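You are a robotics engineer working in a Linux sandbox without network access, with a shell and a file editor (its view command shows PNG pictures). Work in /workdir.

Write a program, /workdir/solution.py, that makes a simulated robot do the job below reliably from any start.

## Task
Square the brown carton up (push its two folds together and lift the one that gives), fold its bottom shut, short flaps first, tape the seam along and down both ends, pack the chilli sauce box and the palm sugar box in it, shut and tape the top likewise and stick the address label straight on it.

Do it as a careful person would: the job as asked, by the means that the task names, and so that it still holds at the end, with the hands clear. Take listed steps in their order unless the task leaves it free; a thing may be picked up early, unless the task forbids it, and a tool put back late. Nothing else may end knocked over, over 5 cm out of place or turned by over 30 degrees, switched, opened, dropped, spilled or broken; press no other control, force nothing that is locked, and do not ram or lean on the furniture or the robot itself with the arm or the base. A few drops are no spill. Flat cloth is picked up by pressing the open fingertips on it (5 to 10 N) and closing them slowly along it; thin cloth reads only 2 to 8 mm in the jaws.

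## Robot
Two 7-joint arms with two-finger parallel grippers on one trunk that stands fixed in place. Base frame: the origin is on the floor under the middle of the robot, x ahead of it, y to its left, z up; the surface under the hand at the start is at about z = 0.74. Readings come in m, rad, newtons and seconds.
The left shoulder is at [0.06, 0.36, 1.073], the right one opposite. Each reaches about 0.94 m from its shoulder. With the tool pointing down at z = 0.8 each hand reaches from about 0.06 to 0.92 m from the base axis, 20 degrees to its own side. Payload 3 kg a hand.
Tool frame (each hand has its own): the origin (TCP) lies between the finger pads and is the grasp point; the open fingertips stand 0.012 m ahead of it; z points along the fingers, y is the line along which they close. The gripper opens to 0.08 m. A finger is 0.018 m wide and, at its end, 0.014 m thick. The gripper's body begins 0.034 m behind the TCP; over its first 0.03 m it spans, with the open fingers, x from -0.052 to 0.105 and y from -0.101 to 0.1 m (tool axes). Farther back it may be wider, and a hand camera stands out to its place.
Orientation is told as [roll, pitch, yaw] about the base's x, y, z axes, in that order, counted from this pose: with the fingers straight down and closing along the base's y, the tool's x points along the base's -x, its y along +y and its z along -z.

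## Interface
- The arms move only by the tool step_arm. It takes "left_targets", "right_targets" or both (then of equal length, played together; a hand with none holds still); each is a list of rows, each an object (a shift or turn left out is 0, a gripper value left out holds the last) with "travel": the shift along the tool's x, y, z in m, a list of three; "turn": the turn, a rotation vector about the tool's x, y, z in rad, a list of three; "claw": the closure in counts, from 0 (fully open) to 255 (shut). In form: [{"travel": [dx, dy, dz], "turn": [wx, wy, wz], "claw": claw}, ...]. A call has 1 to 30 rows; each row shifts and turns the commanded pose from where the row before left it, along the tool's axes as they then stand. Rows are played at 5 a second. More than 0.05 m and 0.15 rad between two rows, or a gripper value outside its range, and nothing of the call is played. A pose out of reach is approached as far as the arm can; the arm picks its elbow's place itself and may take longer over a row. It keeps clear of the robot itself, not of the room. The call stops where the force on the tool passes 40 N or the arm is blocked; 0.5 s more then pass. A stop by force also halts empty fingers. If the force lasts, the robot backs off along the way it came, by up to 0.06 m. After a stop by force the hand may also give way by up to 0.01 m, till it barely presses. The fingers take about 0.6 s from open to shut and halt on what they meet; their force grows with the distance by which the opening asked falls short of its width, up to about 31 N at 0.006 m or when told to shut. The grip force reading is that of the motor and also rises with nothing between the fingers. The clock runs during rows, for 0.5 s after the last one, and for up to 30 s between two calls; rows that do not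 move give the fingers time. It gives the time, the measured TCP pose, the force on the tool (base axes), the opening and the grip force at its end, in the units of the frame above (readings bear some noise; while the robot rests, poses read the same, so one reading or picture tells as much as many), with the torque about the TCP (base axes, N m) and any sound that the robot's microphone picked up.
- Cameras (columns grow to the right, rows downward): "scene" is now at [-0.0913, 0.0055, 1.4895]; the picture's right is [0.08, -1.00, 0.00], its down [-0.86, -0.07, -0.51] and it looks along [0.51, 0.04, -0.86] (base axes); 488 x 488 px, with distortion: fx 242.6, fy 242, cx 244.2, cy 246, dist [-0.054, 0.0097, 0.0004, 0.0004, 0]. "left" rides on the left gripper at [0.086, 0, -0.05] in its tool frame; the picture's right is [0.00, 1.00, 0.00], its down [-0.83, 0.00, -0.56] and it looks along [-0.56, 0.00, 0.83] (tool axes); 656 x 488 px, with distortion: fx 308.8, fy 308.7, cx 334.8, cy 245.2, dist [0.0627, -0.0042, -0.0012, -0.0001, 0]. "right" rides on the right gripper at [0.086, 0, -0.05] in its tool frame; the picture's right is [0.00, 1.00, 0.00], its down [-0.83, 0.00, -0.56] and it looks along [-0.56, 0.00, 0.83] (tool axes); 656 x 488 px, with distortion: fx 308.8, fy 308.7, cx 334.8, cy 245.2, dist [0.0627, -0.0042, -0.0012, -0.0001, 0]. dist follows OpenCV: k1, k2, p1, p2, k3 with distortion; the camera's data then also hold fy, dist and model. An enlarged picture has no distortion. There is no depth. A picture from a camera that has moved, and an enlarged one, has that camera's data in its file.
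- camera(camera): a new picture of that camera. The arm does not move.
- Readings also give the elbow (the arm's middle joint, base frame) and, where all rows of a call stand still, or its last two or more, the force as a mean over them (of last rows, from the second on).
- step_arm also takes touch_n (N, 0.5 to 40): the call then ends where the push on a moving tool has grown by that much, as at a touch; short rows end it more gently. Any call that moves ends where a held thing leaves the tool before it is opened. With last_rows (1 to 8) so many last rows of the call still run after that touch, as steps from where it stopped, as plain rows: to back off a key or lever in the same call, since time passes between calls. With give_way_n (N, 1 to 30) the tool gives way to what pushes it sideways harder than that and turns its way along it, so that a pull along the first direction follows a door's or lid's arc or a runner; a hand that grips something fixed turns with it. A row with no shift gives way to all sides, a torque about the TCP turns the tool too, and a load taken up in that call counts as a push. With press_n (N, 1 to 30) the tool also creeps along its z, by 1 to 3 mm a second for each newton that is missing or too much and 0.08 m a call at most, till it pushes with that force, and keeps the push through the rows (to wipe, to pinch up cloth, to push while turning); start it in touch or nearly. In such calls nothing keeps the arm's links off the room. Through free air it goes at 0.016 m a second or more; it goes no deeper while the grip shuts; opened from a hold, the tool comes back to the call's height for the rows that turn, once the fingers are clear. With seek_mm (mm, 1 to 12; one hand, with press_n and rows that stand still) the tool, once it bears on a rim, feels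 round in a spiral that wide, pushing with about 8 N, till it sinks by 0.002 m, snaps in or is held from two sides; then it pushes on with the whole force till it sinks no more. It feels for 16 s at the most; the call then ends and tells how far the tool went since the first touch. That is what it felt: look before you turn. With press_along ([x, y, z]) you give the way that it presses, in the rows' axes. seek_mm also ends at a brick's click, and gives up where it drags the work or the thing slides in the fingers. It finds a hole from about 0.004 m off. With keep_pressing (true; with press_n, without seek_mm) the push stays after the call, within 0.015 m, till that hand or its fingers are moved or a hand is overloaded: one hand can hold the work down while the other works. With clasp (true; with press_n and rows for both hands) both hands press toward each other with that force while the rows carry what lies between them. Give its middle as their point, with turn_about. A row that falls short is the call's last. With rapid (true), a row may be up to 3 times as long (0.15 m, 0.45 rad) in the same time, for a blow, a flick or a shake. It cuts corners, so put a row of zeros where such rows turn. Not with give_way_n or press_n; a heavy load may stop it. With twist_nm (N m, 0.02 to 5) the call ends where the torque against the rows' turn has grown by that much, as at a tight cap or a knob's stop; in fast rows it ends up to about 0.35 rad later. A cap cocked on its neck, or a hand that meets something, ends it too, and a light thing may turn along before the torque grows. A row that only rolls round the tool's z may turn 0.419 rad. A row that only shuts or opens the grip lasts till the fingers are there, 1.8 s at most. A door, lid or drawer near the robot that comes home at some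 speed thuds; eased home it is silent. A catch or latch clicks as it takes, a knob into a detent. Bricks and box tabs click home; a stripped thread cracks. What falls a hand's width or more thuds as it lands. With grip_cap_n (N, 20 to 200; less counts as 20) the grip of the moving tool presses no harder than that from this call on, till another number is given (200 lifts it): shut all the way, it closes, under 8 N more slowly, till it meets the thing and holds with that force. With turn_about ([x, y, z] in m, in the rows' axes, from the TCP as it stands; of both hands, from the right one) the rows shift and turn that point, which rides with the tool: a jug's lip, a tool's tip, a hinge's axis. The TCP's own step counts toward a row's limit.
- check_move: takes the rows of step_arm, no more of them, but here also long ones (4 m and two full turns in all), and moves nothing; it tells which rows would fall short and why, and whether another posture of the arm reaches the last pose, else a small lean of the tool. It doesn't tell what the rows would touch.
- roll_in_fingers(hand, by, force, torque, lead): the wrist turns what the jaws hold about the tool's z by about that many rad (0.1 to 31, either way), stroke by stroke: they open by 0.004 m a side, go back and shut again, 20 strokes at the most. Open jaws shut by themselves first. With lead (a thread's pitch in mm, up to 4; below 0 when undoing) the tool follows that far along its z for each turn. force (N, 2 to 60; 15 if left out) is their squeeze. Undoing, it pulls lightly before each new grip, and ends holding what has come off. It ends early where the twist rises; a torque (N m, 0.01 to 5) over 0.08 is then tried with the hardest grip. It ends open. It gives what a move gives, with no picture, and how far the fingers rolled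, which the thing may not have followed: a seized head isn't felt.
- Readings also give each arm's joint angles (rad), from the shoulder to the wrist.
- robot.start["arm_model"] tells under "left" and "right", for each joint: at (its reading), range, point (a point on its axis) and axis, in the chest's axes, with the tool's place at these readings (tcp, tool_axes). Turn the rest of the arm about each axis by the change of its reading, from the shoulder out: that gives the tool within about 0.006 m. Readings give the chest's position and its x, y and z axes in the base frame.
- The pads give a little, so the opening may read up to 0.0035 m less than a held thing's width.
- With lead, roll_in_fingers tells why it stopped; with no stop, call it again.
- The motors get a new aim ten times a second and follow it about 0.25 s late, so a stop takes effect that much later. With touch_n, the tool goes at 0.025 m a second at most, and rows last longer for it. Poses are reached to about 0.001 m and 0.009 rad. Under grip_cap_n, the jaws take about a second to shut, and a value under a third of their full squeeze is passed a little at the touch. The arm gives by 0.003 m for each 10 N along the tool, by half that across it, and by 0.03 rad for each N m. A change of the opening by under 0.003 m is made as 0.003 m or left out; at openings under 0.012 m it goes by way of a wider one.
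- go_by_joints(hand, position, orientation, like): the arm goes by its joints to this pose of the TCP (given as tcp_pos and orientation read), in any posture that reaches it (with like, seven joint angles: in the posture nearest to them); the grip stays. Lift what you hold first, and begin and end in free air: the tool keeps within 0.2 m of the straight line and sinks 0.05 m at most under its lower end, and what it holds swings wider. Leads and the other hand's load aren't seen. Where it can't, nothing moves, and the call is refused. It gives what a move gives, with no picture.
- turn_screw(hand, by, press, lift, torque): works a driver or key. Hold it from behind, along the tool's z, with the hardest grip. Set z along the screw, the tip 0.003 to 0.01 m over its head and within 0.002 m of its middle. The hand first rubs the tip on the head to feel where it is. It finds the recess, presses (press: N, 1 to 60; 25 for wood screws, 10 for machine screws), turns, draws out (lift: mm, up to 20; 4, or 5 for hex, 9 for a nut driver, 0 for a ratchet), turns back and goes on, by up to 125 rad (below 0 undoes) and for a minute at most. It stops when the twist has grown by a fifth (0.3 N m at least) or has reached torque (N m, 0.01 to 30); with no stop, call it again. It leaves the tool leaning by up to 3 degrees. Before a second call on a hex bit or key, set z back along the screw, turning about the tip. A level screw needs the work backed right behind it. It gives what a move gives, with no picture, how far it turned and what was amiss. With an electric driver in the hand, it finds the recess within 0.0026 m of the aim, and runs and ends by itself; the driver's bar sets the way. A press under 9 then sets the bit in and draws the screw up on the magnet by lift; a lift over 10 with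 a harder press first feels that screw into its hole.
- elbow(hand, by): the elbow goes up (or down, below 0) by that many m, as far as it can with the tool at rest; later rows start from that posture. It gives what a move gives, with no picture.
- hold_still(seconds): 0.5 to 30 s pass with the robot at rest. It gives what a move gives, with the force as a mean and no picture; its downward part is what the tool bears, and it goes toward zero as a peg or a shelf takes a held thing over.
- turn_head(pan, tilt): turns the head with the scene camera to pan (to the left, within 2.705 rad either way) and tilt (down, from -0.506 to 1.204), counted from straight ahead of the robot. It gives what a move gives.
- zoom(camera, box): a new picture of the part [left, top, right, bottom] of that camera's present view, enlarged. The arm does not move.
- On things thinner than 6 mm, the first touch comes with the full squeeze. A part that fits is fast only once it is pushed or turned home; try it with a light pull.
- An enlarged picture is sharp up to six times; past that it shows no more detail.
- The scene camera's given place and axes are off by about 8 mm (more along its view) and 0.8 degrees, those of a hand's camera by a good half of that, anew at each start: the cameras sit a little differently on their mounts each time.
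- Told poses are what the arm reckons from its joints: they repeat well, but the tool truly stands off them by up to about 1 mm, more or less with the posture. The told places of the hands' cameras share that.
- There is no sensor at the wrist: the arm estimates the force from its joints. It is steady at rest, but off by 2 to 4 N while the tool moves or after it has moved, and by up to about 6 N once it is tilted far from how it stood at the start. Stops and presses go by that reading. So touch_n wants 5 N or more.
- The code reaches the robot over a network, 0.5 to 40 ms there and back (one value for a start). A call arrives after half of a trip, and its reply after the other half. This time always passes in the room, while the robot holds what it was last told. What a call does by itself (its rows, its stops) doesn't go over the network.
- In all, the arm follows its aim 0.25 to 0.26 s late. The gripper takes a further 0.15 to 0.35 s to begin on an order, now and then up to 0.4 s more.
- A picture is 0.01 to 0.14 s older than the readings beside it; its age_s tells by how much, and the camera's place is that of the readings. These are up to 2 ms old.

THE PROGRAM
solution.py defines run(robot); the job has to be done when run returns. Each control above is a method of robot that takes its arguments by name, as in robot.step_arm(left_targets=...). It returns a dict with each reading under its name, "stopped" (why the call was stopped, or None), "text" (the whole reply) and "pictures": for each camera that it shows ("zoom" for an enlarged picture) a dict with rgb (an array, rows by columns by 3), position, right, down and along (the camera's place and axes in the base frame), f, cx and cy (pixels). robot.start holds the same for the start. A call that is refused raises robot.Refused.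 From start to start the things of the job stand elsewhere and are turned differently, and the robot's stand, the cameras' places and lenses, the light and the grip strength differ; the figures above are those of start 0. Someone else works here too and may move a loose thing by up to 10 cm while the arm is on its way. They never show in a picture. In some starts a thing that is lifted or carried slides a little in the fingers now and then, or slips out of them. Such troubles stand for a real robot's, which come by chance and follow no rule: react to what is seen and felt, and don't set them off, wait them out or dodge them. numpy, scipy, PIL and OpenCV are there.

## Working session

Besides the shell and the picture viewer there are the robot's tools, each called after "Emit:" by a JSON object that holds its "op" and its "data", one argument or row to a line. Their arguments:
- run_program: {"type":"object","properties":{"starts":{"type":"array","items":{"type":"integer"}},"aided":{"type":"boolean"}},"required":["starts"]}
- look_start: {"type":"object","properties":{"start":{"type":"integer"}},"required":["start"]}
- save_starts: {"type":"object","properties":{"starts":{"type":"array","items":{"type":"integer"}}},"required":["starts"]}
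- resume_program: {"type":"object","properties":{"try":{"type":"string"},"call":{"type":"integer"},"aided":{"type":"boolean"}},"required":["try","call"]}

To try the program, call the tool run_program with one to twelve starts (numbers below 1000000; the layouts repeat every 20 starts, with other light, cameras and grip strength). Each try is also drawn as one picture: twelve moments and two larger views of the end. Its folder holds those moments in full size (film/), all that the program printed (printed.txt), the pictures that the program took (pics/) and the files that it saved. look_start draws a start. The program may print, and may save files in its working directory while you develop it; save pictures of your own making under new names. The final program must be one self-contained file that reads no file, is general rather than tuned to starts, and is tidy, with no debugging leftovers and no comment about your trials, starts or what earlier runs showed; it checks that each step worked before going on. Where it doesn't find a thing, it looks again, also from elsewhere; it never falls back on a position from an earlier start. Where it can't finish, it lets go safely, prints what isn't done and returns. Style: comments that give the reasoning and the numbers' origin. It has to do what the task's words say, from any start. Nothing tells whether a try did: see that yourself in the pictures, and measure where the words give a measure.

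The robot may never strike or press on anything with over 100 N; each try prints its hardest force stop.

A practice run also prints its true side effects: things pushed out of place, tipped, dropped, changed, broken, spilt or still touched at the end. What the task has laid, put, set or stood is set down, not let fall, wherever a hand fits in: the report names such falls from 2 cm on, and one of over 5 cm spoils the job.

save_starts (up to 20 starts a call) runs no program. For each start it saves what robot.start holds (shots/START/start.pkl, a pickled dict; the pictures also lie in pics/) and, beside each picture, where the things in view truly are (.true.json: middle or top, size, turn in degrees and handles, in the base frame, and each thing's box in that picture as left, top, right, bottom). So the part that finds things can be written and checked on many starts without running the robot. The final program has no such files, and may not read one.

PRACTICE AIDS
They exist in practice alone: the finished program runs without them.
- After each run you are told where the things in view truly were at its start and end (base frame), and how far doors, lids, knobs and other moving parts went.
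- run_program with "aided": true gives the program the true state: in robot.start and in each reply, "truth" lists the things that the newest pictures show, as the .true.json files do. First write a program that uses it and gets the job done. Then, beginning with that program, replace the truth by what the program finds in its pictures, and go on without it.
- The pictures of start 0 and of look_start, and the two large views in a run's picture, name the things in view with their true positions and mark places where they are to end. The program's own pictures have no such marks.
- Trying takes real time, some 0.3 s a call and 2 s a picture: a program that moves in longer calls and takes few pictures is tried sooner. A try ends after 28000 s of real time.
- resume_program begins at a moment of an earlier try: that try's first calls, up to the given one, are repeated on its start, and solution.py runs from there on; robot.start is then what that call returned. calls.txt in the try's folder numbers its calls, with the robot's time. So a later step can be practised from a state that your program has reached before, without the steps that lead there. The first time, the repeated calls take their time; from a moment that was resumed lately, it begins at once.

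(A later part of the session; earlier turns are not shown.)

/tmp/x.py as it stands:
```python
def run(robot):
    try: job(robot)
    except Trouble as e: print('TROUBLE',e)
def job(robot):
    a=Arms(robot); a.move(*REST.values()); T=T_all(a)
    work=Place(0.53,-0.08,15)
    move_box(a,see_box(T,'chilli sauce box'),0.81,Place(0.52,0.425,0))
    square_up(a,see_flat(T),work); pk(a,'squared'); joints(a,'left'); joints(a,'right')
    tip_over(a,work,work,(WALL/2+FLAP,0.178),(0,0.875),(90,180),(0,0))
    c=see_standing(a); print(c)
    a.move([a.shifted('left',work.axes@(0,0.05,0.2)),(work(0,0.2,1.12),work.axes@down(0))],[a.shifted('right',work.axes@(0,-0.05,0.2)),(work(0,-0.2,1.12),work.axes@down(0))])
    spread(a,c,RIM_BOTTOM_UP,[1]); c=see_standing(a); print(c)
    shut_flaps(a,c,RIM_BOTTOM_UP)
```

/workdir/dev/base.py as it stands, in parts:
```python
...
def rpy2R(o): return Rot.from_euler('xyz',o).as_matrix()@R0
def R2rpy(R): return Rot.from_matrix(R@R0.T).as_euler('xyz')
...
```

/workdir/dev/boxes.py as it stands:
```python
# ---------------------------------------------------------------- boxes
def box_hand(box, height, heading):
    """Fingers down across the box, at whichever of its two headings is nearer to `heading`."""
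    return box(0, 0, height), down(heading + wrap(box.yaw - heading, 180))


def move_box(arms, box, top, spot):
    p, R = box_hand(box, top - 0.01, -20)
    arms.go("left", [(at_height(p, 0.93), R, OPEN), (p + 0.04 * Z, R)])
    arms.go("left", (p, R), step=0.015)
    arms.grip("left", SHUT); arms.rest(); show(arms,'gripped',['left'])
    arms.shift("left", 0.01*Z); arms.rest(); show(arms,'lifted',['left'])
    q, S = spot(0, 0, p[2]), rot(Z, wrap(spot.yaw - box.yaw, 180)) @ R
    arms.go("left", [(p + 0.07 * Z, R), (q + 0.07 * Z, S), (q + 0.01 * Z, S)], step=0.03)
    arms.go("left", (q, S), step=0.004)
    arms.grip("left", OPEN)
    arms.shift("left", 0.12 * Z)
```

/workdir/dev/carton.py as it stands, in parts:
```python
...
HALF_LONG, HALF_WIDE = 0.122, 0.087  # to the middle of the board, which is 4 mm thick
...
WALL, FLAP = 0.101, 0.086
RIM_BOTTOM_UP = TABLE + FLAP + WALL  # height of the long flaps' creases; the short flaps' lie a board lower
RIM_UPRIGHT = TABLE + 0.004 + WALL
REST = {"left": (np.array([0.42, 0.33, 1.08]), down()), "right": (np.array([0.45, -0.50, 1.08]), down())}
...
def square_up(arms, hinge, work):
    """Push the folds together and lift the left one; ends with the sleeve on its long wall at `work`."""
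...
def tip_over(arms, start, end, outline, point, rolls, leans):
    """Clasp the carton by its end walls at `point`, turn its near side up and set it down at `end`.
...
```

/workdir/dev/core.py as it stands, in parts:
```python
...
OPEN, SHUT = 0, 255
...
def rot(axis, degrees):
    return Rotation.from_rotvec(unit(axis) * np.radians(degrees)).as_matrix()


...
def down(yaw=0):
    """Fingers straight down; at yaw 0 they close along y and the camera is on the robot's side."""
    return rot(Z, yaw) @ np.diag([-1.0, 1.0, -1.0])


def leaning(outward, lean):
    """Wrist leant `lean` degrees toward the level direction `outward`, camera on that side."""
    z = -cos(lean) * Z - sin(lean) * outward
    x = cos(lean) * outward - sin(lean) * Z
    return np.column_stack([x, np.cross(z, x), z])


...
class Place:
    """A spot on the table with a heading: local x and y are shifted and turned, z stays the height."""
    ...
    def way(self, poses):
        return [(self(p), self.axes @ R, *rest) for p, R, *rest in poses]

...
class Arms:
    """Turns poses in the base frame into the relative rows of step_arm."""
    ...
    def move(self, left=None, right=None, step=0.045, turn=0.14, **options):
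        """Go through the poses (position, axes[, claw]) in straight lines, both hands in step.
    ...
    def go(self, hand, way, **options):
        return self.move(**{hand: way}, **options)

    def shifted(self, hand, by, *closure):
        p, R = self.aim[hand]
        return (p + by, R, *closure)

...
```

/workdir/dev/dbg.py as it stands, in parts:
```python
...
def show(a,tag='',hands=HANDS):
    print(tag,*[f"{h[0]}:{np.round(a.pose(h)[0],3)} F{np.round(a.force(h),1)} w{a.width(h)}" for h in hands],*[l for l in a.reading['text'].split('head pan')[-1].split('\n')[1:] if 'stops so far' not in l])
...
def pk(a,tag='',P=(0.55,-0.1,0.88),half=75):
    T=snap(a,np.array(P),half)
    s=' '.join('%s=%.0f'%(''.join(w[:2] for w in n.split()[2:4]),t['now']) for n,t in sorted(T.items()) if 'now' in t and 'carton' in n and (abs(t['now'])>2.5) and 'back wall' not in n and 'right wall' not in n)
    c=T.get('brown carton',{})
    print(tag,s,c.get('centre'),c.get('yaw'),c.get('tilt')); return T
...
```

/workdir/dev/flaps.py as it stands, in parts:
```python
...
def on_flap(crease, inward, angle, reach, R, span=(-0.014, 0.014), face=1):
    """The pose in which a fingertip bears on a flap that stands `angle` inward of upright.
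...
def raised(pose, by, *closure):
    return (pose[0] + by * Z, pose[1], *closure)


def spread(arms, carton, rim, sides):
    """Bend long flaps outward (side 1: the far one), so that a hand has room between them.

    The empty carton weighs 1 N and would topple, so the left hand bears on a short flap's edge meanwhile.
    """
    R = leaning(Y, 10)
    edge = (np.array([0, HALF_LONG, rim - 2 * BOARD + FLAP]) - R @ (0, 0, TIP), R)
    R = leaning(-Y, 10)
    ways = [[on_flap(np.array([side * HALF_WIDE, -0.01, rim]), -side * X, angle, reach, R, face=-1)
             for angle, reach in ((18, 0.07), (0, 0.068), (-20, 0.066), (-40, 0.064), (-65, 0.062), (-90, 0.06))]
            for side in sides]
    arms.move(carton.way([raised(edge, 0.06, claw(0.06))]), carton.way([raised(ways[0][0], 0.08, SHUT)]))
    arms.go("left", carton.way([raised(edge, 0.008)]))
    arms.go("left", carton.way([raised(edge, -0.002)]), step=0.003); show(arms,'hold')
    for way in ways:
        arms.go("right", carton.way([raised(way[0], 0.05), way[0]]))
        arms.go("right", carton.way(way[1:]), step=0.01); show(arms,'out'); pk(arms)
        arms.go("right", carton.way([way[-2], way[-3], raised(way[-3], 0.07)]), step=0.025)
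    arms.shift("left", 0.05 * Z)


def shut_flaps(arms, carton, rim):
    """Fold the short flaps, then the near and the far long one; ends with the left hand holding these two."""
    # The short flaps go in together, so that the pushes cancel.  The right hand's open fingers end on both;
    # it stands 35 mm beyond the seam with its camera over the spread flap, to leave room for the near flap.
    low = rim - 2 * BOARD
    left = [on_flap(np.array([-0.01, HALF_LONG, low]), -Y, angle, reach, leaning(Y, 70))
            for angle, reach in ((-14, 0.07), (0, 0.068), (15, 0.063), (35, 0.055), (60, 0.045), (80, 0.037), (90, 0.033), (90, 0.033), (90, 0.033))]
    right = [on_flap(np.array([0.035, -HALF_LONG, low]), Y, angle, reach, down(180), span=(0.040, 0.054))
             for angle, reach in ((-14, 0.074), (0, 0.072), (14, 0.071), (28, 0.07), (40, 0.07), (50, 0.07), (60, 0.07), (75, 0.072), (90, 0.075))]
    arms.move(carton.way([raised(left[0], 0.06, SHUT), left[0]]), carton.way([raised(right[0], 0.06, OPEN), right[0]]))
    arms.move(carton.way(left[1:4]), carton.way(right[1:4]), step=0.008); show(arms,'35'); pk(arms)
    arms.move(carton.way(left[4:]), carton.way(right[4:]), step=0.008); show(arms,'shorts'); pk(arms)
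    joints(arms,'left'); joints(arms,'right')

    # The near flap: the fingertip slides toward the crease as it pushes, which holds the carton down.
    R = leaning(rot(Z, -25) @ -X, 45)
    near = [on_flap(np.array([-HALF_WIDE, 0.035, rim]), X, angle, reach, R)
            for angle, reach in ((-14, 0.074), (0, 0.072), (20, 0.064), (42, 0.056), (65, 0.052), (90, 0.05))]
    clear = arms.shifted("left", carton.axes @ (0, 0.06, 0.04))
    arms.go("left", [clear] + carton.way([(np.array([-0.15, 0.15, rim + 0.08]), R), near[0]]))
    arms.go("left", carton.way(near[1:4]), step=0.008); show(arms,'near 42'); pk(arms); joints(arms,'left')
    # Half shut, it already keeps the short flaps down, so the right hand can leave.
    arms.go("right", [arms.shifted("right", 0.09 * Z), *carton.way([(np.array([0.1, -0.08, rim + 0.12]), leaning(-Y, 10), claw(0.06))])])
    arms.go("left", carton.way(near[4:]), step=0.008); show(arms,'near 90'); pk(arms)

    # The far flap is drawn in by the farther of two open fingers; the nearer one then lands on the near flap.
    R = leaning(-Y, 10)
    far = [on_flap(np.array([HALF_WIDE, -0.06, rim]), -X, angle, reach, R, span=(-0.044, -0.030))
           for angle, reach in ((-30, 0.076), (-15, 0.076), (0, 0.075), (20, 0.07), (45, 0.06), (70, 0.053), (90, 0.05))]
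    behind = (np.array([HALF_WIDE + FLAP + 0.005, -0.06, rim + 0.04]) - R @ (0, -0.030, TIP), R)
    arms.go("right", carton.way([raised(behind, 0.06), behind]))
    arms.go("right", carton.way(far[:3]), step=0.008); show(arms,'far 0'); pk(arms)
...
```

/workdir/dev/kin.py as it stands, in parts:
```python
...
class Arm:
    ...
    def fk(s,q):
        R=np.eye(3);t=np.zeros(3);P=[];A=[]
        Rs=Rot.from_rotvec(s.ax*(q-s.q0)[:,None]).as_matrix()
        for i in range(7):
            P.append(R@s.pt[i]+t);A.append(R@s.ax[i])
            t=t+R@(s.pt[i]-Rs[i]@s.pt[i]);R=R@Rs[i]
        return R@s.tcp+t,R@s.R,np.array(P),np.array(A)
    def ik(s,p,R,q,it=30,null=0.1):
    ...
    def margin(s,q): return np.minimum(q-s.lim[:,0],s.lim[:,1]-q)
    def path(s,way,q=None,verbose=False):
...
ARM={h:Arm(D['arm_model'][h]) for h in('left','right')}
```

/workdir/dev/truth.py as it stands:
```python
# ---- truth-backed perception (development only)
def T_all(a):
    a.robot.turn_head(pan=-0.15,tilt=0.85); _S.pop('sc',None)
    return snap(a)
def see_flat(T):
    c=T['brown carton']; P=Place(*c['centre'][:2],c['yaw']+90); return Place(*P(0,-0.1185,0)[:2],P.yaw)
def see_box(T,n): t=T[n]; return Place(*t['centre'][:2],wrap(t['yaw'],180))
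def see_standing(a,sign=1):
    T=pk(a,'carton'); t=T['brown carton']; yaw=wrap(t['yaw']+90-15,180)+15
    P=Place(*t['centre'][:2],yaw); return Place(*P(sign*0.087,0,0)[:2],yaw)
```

Emit:
{"op": "run_program", "data": {
  "starts": [21],
  "aided": true
}}

```text
start 21: the program ran to its end; ended at 77 s after 52 calls; force stops 1, the hardest at 44 N; side effects: kit carton left bottom is still touched; kit carton back bottom is still touched; picture: runs/040_start21/film.png
truly, at the start (base frame, m): brown carton middle [0.568, -0.043, 0.742], turned -82.0 degrees; chilli sauce box middle [0.486, 0.154, 0.775], turned 1.0 degrees; brown carton inside top [0.524, -0.049, 0.828], turned -82.0 degrees; palm sugar box middle [0.529, 0.325, 0.765], turned 56.0 degrees; address label middle [0.673, 0.227, 0.815], turned -98.0 degrees; label feeder middle [0.699, 0.223, 0.777], turned -98.0 degrees; brown carton back wall middle [0.592, -0.211, 0.752], turned to 178.0 degrees (shut 90.0, open 0.0); brown carton back top flap middle [0.685, -0.198, 0.752], turned to 0.0 degrees (shut 90.0, open 0.0); brown carton front top flap middle [0.661, -0.029, 0.742], turned to 0.0 degrees (shut 90.0, open 0.0); brown carton left wall middle [0.564, -0.008, 0.749], turned to 2.0 degrees (shut 90.0, open 0.0); brown carton left top flap middle [0.653, 0.005, 0.749], turned to 0.0 degrees (shut 90.0, open 0.0); brown carton back bottom flap middle [0.499, -0.224, 0.752], turned to 0.0 degrees (shut 90.0, open 0.0); leaflet middle [0.899, -0.094, 0.873], turned -103.0 degrees; brown carton front bottom flap middle [0.476, -0.056, 0.742], turned to 0.0 degrees (shut 90.0, open 0.0); brown carton left bottom flap middle [0.474, -0.02, 0.749], turned to 0.0 degrees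 (shut 90.0, open 0.0); jar lid middle [0.615, 0.67, 0.755], turned -90.0 degrees
truly, at the end (base frame, m): brown carton middle [0.512, -0.076, 0.876], turned -41.0 degrees; chilli sauce box middle [0.52, 0.426, 0.775], turned 0.0 degrees; brown carton inside top [0.569, -0.011, 0.921], turned -41.0 degrees; palm sugar box middle [0.529, 0.325, 0.765], turned 56.0 degrees; address label middle [0.673, 0.227, 0.815], turned -98.0 degrees; brown carton back bottom flap middle [0.675, -0.016, 0.97], turned to -1.9 degrees (shut 90.0, open 0.0); brown carton left bottom flap middle [0.503, 0.035, 0.966], turned to 0.5 degrees (shut 90.0, open 0.0); brown carton right bottom flap middle [0.683, -0.127, 0.966], turned to 0.2 degrees (shut 90.0, open 0.0); brown carton back wall middle [0.674, -0.017, 0.876], turned to 119.2 degrees (shut 90.0, open 0.0); brown carton front bottom flap middle [0.512, -0.076, 0.97], turned to 0.0 degrees (shut 90.0, open 0.0); brown carton right wall middle [0.684, -0.127, 0.876], turned to 60.8 degrees (shut 90.0, open 0.0); brown carton left wall middle [0.502, 0.035, 0.876], turned to 60.8 degrees (shut 90.0, open 0.0); brown carton back top flap middle [0.673, -0.018, 0.783], turned to 2.0 degrees (shut 90.0, open 0.0); brown carton right top flap middle [0.683, -0.128, 0.787], turned to 0.0 degrees (shut 90.0, open 0.0); brown carton left top flap middle [0.502, 0.035, 0.787], turned to 0.0 degrees (shut 90.0, open 0.0); brown carton front top flap middle [0.511, -0.076, 0.783], turned to -0.2 degrees (shut 90.0, open 0.0)
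truly, parts that move: brown carton back wall turns from 90 (shut) to 0 (open) degrees: 178 at the start, 45 to 178 on the way, 119.2 at the end; brown carton back top flap turns from 90 (shut) to 0 (open) degrees: 0 at the start, 0 to 2.1 on the way, 2 at the end; brown carton front top flap turns from 90 (shut) to 0 (open) degrees: 0 at the start, -0.2 to 0.4 on the way, -0.2 at the end; brown carton left wall turns from 90 (shut) to 0 (open) degrees: 2 at the start, 2 to 135 on the way, 60.8 at the end; brown carton left top flap turns from 90 (shut) to 0 (open) degrees: 0 at the start, 0 to 0 on the way, 0 at the end; brown carton back bottom flap turns from 90 (shut) to 0 (open) degrees: 0 at the start, -1.9 to 0 on the way, -1.9 at the end; brown carton front bottom flap turns from 90 (shut) to 0 (open) degrees: 0 at the start, 0 to 0 on the way, 0 at the end; brown carton left bottom flap turns from 90 (shut) to 0 (open) degrees: 0 at the start, 0 to 1 on the way, 0.5 at the end
.06 r:[ 0.609 -0.338  0.754] F[  3.5 -13.6   1.3] w0.06
[0, 15] l:[0.551 0.079 0.805] F[-0.2 13.4 -1.1] w0.06 r:[ 0.61  -0.339  0.754] F[  2.6 -13.6   1.1] w0.06
[0, 30] l:[0.555 0.057 0.864] F[-2.1 13.1  2.7] w0.06 r:[ 0.609 -0.342  0.754] F[  3.  -12.    1.4] w0.06
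[12, 32] l:[0.556 0.053 0.871] F[-3.2 12.1  2.8] w0.06 r:[ 0.609 -0.337  0.788] F[  1.7 -10.3   2.5] w0.06
[25, 33] l:[0.555 0.052 0.873] F[-0.3 11.6  5.4] w0.06 r:[ 0.608 -0.325  0.823] F[ 0.9 -7.7  2.5] w0.06
[36, 33] l:[0.555 0.052 0.872] F[-0.3 11.3  6.4] w0.06 r:[ 0.606 -0.312  0.844] F[  0.9 -15.3   7.9] w0.06
 lewa=65 [0.572, -0.06, 0.801] -82.0 30
[44, 34] l:[0.556 0.049 0.878] F[0.8 9.1 4.6] w0.06 r:[ 0.604 -0.295  0.865] F[ 1.4 -9.7  7.1] w0.06
[54, 37] l:[0.533 0.021 0.887] F[ 2.2  6.  -0.3] w0.06 r:[ 0.595 -0.288  0.883] F[ 1.7 -3.6  2. ] w0.0598
[64, 40] l:[ 0.511 -0.009  0.895] F[ 2.2  2.  -2.2] w0.06 r:[ 0.583 -0.279  0.897] F[ 0.5 -2.1  0.2] w0.06
 lewa=106 [0.54, -0.114, 0.815] -75.0 37
[75, 43] l:[ 0.513 -0.018  0.9  ] F[ 0.3  1.5 -2.2] w0.06 r:[ 0.575 -0.25   0.906] F[ 0.8 -3.2  0.8] w0.06
[86, 46] l:[ 0.515 -0.025  0.909] F[-1.7  4.8 -1.8] w0.06 r:[ 0.567 -0.22   0.913] F[ 0.9 -4.7  1.2] w0.06
 lewa=135 [0.543, -0.126, 0.823] -75.0 43
[86, 28] l:[0.503 0.018 0.85 ] F[-0.5 -1.6 -2.4] w0.06 r:[ 0.567 -0.22   0.914] F[ 0.2 -0.7  0.3] w0.06
 lewa=116 [0.538, -0.107, 0.79] -75.0 24
[87, 14] l:[0.497 0.042 0.801] F[-0.5 -1.  -1.4] w0.06 r:[ 0.567 -0.218  0.918] F[ 0.5 -2.   0. ] w0.06
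[88, 5] l:[0.495 0.049 0.766] F[ 0.1 -1.4  0.1] w0.06 r:[ 0.566 -0.216  0.92 ] F[ 0.7 -1.  -0.4] w0.06
squared lewa=71 [0.537, -0.102, 0.742] -75.0 0
left q [-0.51  0.53  0.97  2.56  0.02 -0.05 -1.02] elbow [0.27 0.4  1.32]
right q [ 0.13  0.18 -0.02  2.27  0.13  0.71 -1.83] elbow [ 0.2  -0.34  1.37]
clasp l:[0.496 0.05  0.875] F[-2.2  9.2  1.3] w0.0451 r:[ 0.565 -0.213  0.875] F[  3.  -13.2  -1.1] w0.0451
turned l:[0.54  0.062 0.89 ] F[-3.5  9.7  0. ] w0.0451 r:[ 0.609 -0.201  0.891] F[  4.3 -13.2  -0.6] w0.0451
air lewa=90 [0.445, -0.104, 0.882] -75.0 89
down l:[0.54  0.062 0.876] F[-2.9  9.2  5. ] w0.0451 r:[ 0.61  -0.201  0.878] F[  4.  -13.1   3.7] w0.0449
carton lewa=90 [0.445, -0.103, 0.876] -75.0 90
(0.5290, -0.0805, 15.0 deg)
hold l:[0.498 0.038 1.021] F[-0.1  0.8  7.9] w0.06 r:[ 0.58  -0.081  1.079] F[ 0.1 -1.1  2.1] w0.0
TROUBLE stopped in row 17 (right hand): the force on the tool passed its limit at 44 N (the readings are from after the stop); the commanded pose is now the measured one
```

```bash
cd /workdir; d=$(ls -d runs/* | tail -1); head -n 22 $d/printed.txt | cut -c1-130
```

```text
gripped l:[0.486 0.154 0.8  ] F[-0.8 -0.3  1.2] w0.055
lifted l:[0.486 0.154 0.81 ] F[ 0.  -1.6 -7.1] w0.055
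squeezed l:[0.55  0.084 0.754] F[-3.2 16.4  3.4] w0.06 r:[ 0.609 -0.338  0.755] F[  3.4 -13.8   1.6] w0.06
[0, 5] l:[0.55  0.084 0.773] F[ 0.3 13.  -2.1] w0.06 r:[ 0.609 -0.338  0.754] F[  3.5 -13.6   1.3] w0.06
[0, 15] l:[0.551 0.079 0.805] F[-0.2 13.4 -1.1] w0.06 r:[ 0.61  -0.339  0.754] F[  2.6 -13.6   1.1] w0.06
[0, 30] l:[0.555 0.057 0.864] F[-2.1 13.1  2.7] w0.06 r:[ 0.609 -0.342  0.754] F[  3.  -12.    1.4] w0.06
[12, 32] l:[0.556 0.053 0.871] F[-3.2 12.1  2.8] w0.06 r:[ 0.609 -0.337  0.788] F[  1.7 -10.3   2.5] w0.06
[25, 33] l:[0.555 0.052 0.873] F[-0.3 11.6  5.4] w0.06 r:[ 0.608 -0.325  0.823] F[ 0.9 -7.7  2.5] w0.06
[36, 33] l:[0.555 0.052 0.872] F[-0.3 11.3  6.4] w0.06 r:[ 0.606 -0.312  0.844] F[  0.9 -15.3   7.9] w0.06
 lewa=65 [0.572, -0.06, 0.801] -82.0 30
[44, 34] l:[0.556 0.049 0.878] F[0.8 9.1 4.6] w0.06 r:[ 0.604 -0.295  0.865] F[ 1.4 -9.7  7.1] w0.06
[54, 37] l:[0.533 0.021 0.887] F[ 2.2  6.  -0.3] w0.06 r:[ 0.595 -0.288  0.883] F[ 1.7 -3.6  2. ] w0.0598
[64, 40] l:[ 0.511 -0.009  0.895] F[ 2.2  2.  -2.2] w0.06 r:[ 0.583 -0.279  0.897] F[ 0.5 -2.1  0.2] w0.06
 lewa=106 [0.54, -0.114, 0.815] -75.0 37
[75, 43] l:[ 0.513 -0.018  0.9  ] F[ 0.3  1.5 -2.2] w0.06 r:[ 0.575 -0.25   0.906] F[ 0.8 -3.2  0.8] w0.06
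[86, 46] l:[ 0.515 -0.025  0.909] F[-1.7  4.8 -1.8] w0.06 r:[ 0.567 -0.22   0.913] F[ 0.9 -4.7  1.2] w0.06
 lewa=135 [0.543, -0.126, 0.823] -75.0 43
[86, 28] l:[0.503 0.018 0.85 ] F[-0.5 -1.6 -2.4] w0.06 r:[ 0.567 -0.22   0.914] F[ 0.2 -0.7  0.3] w0.06
 lewa=116 [0.538, -0.107, 0.79] -75.0 24
[87, 14] l:[0.497 0.042 0.801] F[-0.5 -1.  -1.4] w0.06 r:[ 0.567 -0.218  0.918] F[ 0.5 -2.   0. ] w0.06
[88, 5] l:[0.495 0.049 0.766] F[ 0.1 -1.4  0.1] w0.06 r:[ 0.566 -0.216  0.92 ] F[ 0.7 -1.  -0.4] w0.06
squared lewa=71 [0.537, -0.102, 0.742] -75.0 0
```

```bash
cd /workdir/dev; python3 - <<'E'
s=open('flaps.py').read()
a=s.index('def spread'); b=s.index('def shut_flaps')
new='''def spread(arms, carton, rim):
    """Bend both long flaps outward, so that a hand has room between them; they spring back halfway.

    The empty carton weighs 1 N, so both go at once and the pushes cancel.  The hands lean apart
    diagonally, which keeps the left wrist from under the right forearm.
    """
    ways = [carton.way([on_flap(np.array([side * HALF_WIDE, 0, rim]), -side * X, angle, reach, R, face=-1)
                        for angle, reach in ((16, 0.072), (0, 0.07), (-20, 0.068), (-40, 0.066), (-65, 0.064), (-90, 0.062))])
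            for side, R in ((-1, leaning(rot(Z, -60) @ -X, 28)), (1, leaning(rot(Z, -45) @ X, 20)))]
    arms.move(*[[raised(way[0], 0.07, SHUT), way[0]] for way in ways])
    arms.move(*[way[1:] for way in ways], step=0.01); show(arms,'out'); pk(arms)
    arms.move(*[[way[-2], way[-3], raised(way[-3], 0.08)] for way in ways], step=0.025)


'''
s=s[:a]+new+s[b:]
s=s.replace("for angle, reach in ((-14, 0.074), (0, 0.072), (20, 0.064), (42, 0.056), (65, 0.052), (90, 0.05))]","for angle, reach in ((-62, 0.074), (-45, 0.073), (-22, 0.072), (0, 0.07), (20, 0.063), (42, 0.056), (65, 0.052), (90, 0.05))]")
s=s.replace("(np.array([-0.15, 0.15, rim + 0.08]), R), near[0]]","(np.array([-0.2, 0.19, rim + 0.1]), R), (near[0][0] + 0.035 * rot(Z, -25) @ -X + 0.03 * Z, R), near[0]]")
s=s.replace("near[1:4]","near[1:6]").replace("near[4:]","near[6:]")
open('flaps.py','w').write(s)
s=open('/tmp/x.py').read()
a=s.index("    a=Arms(robot)"); 
s=s[:a]+'''    a=Arms(robot); c=see_standing(a); print(c)
    spread(a,c,RIM_BOTTOM_UP); c=see_standing(a); print(c)
    shut_flaps(a,c,RIM_BOTTOM_UP)
'''
open('/tmp/x.py','w').write(s)
E
./mk.sh core.py dbg.py truth.py boxes.py carton.py flaps.py gun.py /tmp/x.py; tail -n 12 ../runs/040_start21/calls.txt
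```

```text
444 /workdir/solution.py
41 54.6 s step_arm
42 58.4 s step_arm
43 58.4 s zoom
44 60.1 s step_arm
45 62.0 s step_arm
46 62.1 s zoom
47 66.6 s step_arm
48 69.6 s step_arm
49 70.6 s step_arm
50 72.0 s step_arm
51 73.1 s step_arm
52 77.0 s step_arm
```

Emit:
{"op": "resume_program", "data": {
  "try": "040_start21",
  "call": 47,
  "aided": true
}}

```text
start 21: the program ran to its end; ended at 86 s after 13 calls; force stops 0; side effects: kit carton left bottom is still touched; kit carton right bottom is still touched; picture: runs/041_start21/film.png
truly, at the start (base frame, m): brown carton middle [0.568, -0.043, 0.742], turned -82.0 degrees; chilli sauce box middle [0.486, 0.154, 0.775], turned 1.0 degrees; brown carton inside top [0.524, -0.049, 0.828], turned -82.0 degrees; palm sugar box middle [0.529, 0.325, 0.765], turned 56.0 degrees; address label middle [0.673, 0.227, 0.815], turned -98.0 degrees; label feeder middle [0.699, 0.223, 0.777], turned -98.0 degrees; brown carton back wall middle [0.592, -0.211, 0.752], turned to 178.0 degrees (shut 90.0, open 0.0); brown carton back top flap middle [0.685, -0.198, 0.752], turned to 0.0 degrees (shut 90.0, open 0.0); brown carton front top flap middle [0.661, -0.029, 0.742], turned to 0.0 degrees (shut 90.0, open 0.0); brown carton left wall middle [0.564, -0.008, 0.749], turned to 2.0 degrees (shut 90.0, open 0.0); brown carton left top flap middle [0.653, 0.005, 0.749], turned to 0.0 degrees (shut 90.0, open 0.0); brown carton back bottom flap middle [0.499, -0.224, 0.752], turned to 0.0 degrees (shut 90.0, open 0.0); leaflet middle [0.899, -0.094, 0.873], turned -103.0 degrees; brown carton front bottom flap middle [0.476, -0.056, 0.742], turned to 0.0 degrees (shut 90.0, open 0.0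); brown carton left bottom flap middle [0.474, -0.02, 0.749], turned to 0.0 degrees (shut 90.0, open 0.0); jar lid middle [0.615, 0.67, 0.755], turned -90.0 degrees
truly, at the end (base frame, m): brown carton middle [0.446, -0.095, 0.876], turned -73.0 degrees; chilli sauce box middle [0.52, 0.426, 0.775], turned 0.0 degrees; brown carton inside top [0.53, -0.07, 0.921], turned -73.0 degrees; palm sugar box middle [0.529, 0.325, 0.765], turned 56.0 degrees; address label middle [0.673, 0.227, 0.815], turned -98.0 degrees; brown carton right bottom flap middle [0.552, -0.146, 0.924], turned to 89.0 degrees (shut 90.0, open 0.0); brown carton back wall middle [0.613, -0.046, 0.876], turned to 90.2 degrees (shut 90.0, open 0.0); brown carton back bottom flap middle [0.641, -0.037, 0.959], turned to -43.3 degrees (shut 90.0, open 0.0); brown carton left bottom flap middle [0.507, 0.005, 0.924], turned to 89.1 degrees (shut 90.0, open 0.0); brown carton left wall middle [0.495, 0.046, 0.876], turned to 89.8 degrees (shut 90.0, open 0.0); brown carton right wall middle [0.565, -0.187, 0.876], turned to 89.8 degrees (shut 90.0, open 0.0); brown carton front bottom flap middle [0.418, -0.104, 0.959], turned to -43.1 degrees (shut 90.0, open 0.0); brown carton back top flap middle [0.613, -0.046, 0.783], turned to 0.5 degrees (shut 90.0, open 0.0); brown carton right top flap middle [0.564, -0.187, 0.787], turned to 0.0 degrees (shut 90.0, open 0.0); brown carton front top flap middle [0.447, -0.095, 0.783], turned to 1.3 degrees (shut 90.0, open 0.0); brown carton left top flap middle [0.495, 0.046, 0.787], turned to 0.0 degrees (shut 90.0, open 0.0)
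truly, parts that move: brown carton back wall turns from 90 (shut) to 0 (open) degrees: 178 at the start, 45 to 178 on the way, 90.2 at the end; brown carton back top flap turns from 90 (shut) to 0 (open) degrees: 0 at the start, 0 to 0.8 on the way, 0.5 at the end; brown carton front top flap turns from 90 (shut) to 0 (open) degrees: 0 at the start, 0 to 1.4 on the way, 1.3 at the end; brown carton left wall turns from 90 (shut) to 0 (open) degrees: 2 at the start, 2 to 135 on the way, 89.8 at the end; brown carton left top flap turns from 90 (shut) to 0 (open) degrees: 0 at the start, 0 to 0 on the way, 0 at the end; brown carton back bottom flap turns from 90 (shut) to 0 (open) degrees: 0 at the start, -88.5 to 0 on the way, -43.3 at the end; brown carton front bottom flap turns from 90 (shut) to 0 (open) degrees: 0 at the start, -88.3 to 0 on the way, -43.1 at the end; brown carton left bottom flap turns from 90 (shut) to 0 (open) degrees: 0 at the start, 0 to 89.1 on the way, 89.1 at the end
carton lewa=90 [0.445, -0.103, 0.876] -75.0 90
(0.5290, -0.0805, 15.0 deg)
out l:[ 0.38  -0.115  0.946] F[ 3.4 -0.7  3.6] w0.0 r:[ 0.677 -0.045  0.945] F[-0.7 -1.1  3.6] w0.0
 babo=-88 frbo=-88 lewa=88 [0.449, -0.101, 0.876] -75.0 90
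carton babo=-43 frbo=-43 lewa=88 [0.449, -0.102, 0.876] -75.0 90
(0.5330, -0.0795, 15.0 deg)
35 l:[0.495 0.021 0.976] F[-1.1  3.7  5.6] w0.0 r:[ 0.58  -0.119  1.   ] F[ 1.3 -3.4  2.2] w0.0799
 babo=-43 frbo=-43 lebo=35 lewa=90 ribo=26 [0.448, -0.1, 0.876] -74.0 90
shorts l:[0.495 0.014 0.938] F[-2.2  0.7  1.7] w0.0 r:[ 0.568 -0.07   0.939] F[ 0.5 -2.5  6.5] w0.0797
 babo=-43 frbo=-43 lebo=89 lewa=90 ribo=89 [0.447, -0.097, 0.876] -73.0 90
left q [-0.76  1.08  1.06  2.49 -0.89 -0.44 -0.59] elbow [0.33 0.51 1.19]
right q [ 0.28  0.28  0.24  2.08 -0.1   0.8  -2.81] elbow [ 0.21 -0.3   1.35]
TROUBLE the left arm fell short of its aim
```

```bash
cd /workdir/dev; cat > dry.py <<'E'
"""kinematic dry run: python3 dry.py  (imports /workdir/solution.py; its dry(a,work) is played for several work places)"""
import sys,runpy,traceback; sys.path.insert(0,'/workdir/dev')
import numpy as np
from kin import ARM,Rot,R2rpy
def segd(a,b,c,d):
    t=np.linspace(0,1,8)[:,None]; P=a+t*(b-a); Q=c+t*(d-c)
    return np.linalg.norm(P[:,None]-Q[None],axis=2).min()
class Fake:
    def __init__(s):
        s.q={h:ARM[h].q0.copy() for h in ARM}; s.c={h:ARM[h].fk(s.q[h])[:2] for h in ARM}; s.log={}; s.w={h:.08 for h in ARM}; s.start=s.read()
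    def read(s):
        r={'stopped':None,'text':'','t':0}
        for h in ARM:
            r.update({h+'_tcp_pos':s.c[h][0],h+'_orientation':R2rpy(s.c[h][1]),h+'_contact_force':[0,0,0],h+'_width':s.w[h],h+'_joint angles':s.q[h],h+'_elbow':ARM[h].fk(s.q[h])[2][3]})
        return r
    def step_arm(s,left_targets=None,right_targets=None,**k):
        fr=[f for f in traceback.extract_stack() if f.filename.endswith('solution.py') and f.name not in('move','go','shift','grip')][-1]
        key=(fr.name,fr.lineno); T={'left':left_targets,'right':right_targets}
        n=len(left_targets or right_targets); acc=0
        for i in range(n):
            for h in ARM:
                if not T[h]: continue
                row=T[h][i]; p,R=s.c[h]
                tr,tu=np.array(row.get('travel',[0,0,0])),np.array(row.get('turn',[0,0,0.]))
                assert np.linalg.norm(tr)<=0.05 and np.linalg.norm(tu)<=0.15
                s.c[h]=(p+R@tr,R@Rot.from_rotvec(tu).as_matrix()); acc+=np.linalg.norm(tr)/0.05+np.linalg.norm(tu)/0.2
            if acc<1 and i<n-1: continue
            acc=0; L={}
            for h in ARM:
                if T[h]:
                    s.q[h],e=ARM[h].ik(*s.c[h],s.q[h],it=14,null=0.06); m=ARM[h].margin(s.q[h])
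                    o=s.log.setdefault(key+(h,),[0,9,0,9,None]); o[0]=max(o[0],e)
                    if m.min()<o[1]: o[1]=m.min(); o[2]=m.argmin()+1; o[4]=s.q[h].copy()
                p,R,P,A=ARM[h].fk(s.q[h]); L[h]=[P[0],P[3],P[4],p-0.21*R[:,2],p-0.1*R[:,2]]
            d=min(segd(L['left'][i],L['left'][i+1],L['right'][j],L['right'][j+1]) for i in range(4) for j in range(4))
            for h in ARM:
                if key+(h,) in s.log: s.log[key+(h,)][3]=min(s.log[key+(h,)][3],d)
        return s.read()
    def hold_still(s,**k): return s.read()
    def turn_head(s,**k): return s.read()
    def go_by_joints(s,hand,position,orientation,like=None):
        from base import rpy2R
        s.c[hand]=(np.array(position),rpy2R(orientation)); s.q[hand],e=ARM[hand].ik(*s.c[hand],np.array(like,float),it=60,null=0.0); 
        if e>1e-3: print('go_by_joints unreachable',e)
        return s.read()
def one(w):
    G=runpy.run_path('/workdir/solution.py'); g=G['dry'].__globals__
    for n in('show','pk','joints','snap','gk'): g[n]=lambda *a,**k:None
    f=Fake(); G['dry'](G['Arms'](f),G['Place'](*w)); out=[str(w)]
    for k,o in f.log.items():
        if o[0]>0.004 or o[1]<LIM or o[3]<0.15: out.append('   %s:%d %s err %.3f margin %.2f (q%d) gap %.2f q %s'%(*k,*o[:4],np.round(o[4],1)))
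    return '\n'.join(out[:MAXN])
LIM=0.12; MAXN=7
if __name__=='__main__':
    from multiprocessing import Pool
    W=[eval(x) for x in sys.argv[1:]] or [(0.53,-0.08,15),(0.47,-0.08,15),(0.52,-0.25,15),(0.605,-0.11,15),(0.55,-0.25,15)]
    for r in Pool(2).map(one,W): print(r)
E
python3 - <<'E'
s=open('flaps.py').read()
s=s.replace("""    arms.go("left", [clear] + carton.way([(np.array([-0.2, 0.19, rim + 0.1]), R),""","""    arms.go("left", [clear] + carton.way([(np.array([-0.12, 0.2, rim + 0.12]), down(-40)), (np.array([-0.2, 0.12, rim + 0.12]), R),""")
open('flaps.py','w').write(s)
E
cat > /tmp/d.py <<'E'
def dry(a,work):
    a.move(*REST.values())
    square_up(a,Place(*(work(0,-0.12,0)[:2]+[0.03,0]),0),work)
    tip_over(a,work,work,(WALL/2+FLAP,0.178),(0,0.875),(90,180),(0,0))
    a.move([a.shifted('left',work.axes@(0,0.05,0.2)),(work(0,0.2,1.12),work.axes@down(0))],[a.shifted('right',work.axes@(0,-0.05,0.2)),(work(0,-0.2,1.12),work.axes@down(0))])
    spread(a,work,RIM_BOTTOM_UP); shut_flaps(a,work,RIM_BOTTOM_UP)
    a.move([a.shifted('left',0.1*Z),(work(0,0.2,1.12),work.axes@down(0))],[a.shifted('right',0.1*Z),(work(0,-0.2,1.12),work.axes@down(0))])
    spread(a,work,RIM_UPRIGHT); shut_flaps(a,work,RIM_UPRIGHT)
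E
./mk.sh core.py dbg.py truth.py boxes.py carton.py flaps.py gun.py /tmp/x.py /tmp/d.py; time python3 dry.py
```

```text
454 /workdir/solution.py
(0.53, -0.08, 15)
   shut_flaps:377 left err 0.023 margin 0.00 (q6) gap 0.23 q [-0.5  0.4  0.8  2.6 -0.9 -0.6  0.1]
   shut_flaps:378 left err 0.000 margin 0.11 (q6) gap 0.27 q [-0.7  1.2  1.   2.5 -0.9 -0.5 -0.7]
   shut_flaps:379 left err 0.000 margin 0.10 (q6) gap 0.21 q [-0.7  1.3  0.9  2.4 -0.8 -0.5 -0.8]
   shut_flaps:387 left err 0.059 margin 0.00 (q7) gap 0.23 q [-1.3  0.3  2.4  2.7 -1.5  0.8  2.1]
   shut_flaps:404 left err 0.124 margin 0.00 (q3) gap 0.18 q [-2.3 -0.2  2.9  2.5 -0.4 -0.1  0.3]
(0.47, -0.08, 15)
   shut_flaps:404 left err 0.000 margin 0.09 (q3) gap 0.18 q [-1.9 -0.2  2.8  2.5  0.7  0.1 -0.8]
(0.52, -0.25, 15)
   tip_over:317 left err 0.077 margin 0.00 (q2) gap 0.46 q [-0.7  1.7  1.3  2.4  0.1 -0.3 -0.7]
   tip_over:318 left err 0.008 margin 0.00 (q2) gap 0.48 q [-0.5  1.7  1.   2.2 -1.  -0.6  0.6]
   tip_over:319 left err 0.004 margin 0.00 (q2) gap 0.46 q [-0.4  1.7  1.1  2.1 -1.  -0.6  0.7]
   tip_over:329 left err 0.073 margin 0.00 (q6) gap 0.46 q [-0.4  1.7  1.1  2.1 -0.9 -0.6  0.7]
   tip_over:330 left err 0.108 margin 0.00 (q2) gap 0.47 q [-0.5  1.7  1.2  2.  -1.  -0.4  2.1]
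   tip_over:331 left err 0.097 margin 0.00 (q2) gap 0.53 q [-0.6  1.7  1.1  2.1 -1.  -0.3  2.1]
(0.605, -0.11, 15)
   shut_flaps:404 left err 0.000 margin 0.06 (q3) gap 0.18 q [-2.1 -0.3  2.8  2.2  0.2  0.2 -0.3]
(0.55, -0.25, 15)
   tip_over:317 left err 0.130 margin 0.00 (q2) gap 0.46 q [-0.7  1.7  1.4  2.3  0.4 -0.2 -1. ]
   tip_over:318 left err 0.104 margin 0.00 (q2) gap 0.48 q [-0.6  1.7  1.2  2.2 -0.8 -0.4  0.2]
   tip_over:319 left err 0.000 margin 0.00 (q2) gap 0.46 q [-0.4  1.7  1.1  2.  -1.1 -0.5  0.8]
   tip_over:329 left err 0.116 margin 0.00 (q2) gap 0.46 q [-0.5  1.7  1.3  2.1 -0.8 -0.4  1.5]
   tip_over:330 left err 0.143 margin 0.00 (q2) gap 0.48 q [-0.6  1.7  1.3  2.  -0.8 -0.2  1.9]
   tip_over:331 left err 0.130 margin 0.00 (q2) gap 0.54 q [-0.7  1.7  1.2  2.1 -0.8 -0.2  1.8]/workdir/dev/dry.py:38: UserWarning: Gimbal lock detected. Setting third angle to zero since it is not possible to uniquely determine all angles.
  return s.read()
/workdir/dev/dry.py:38: UserWarning: Gimbal lock detected. Setting third angle to zero since it is not possible to uniquely determine all angles.
  return s.read()

real	0m3.955s
user	0m5.941s
sys	0m0.177s
```

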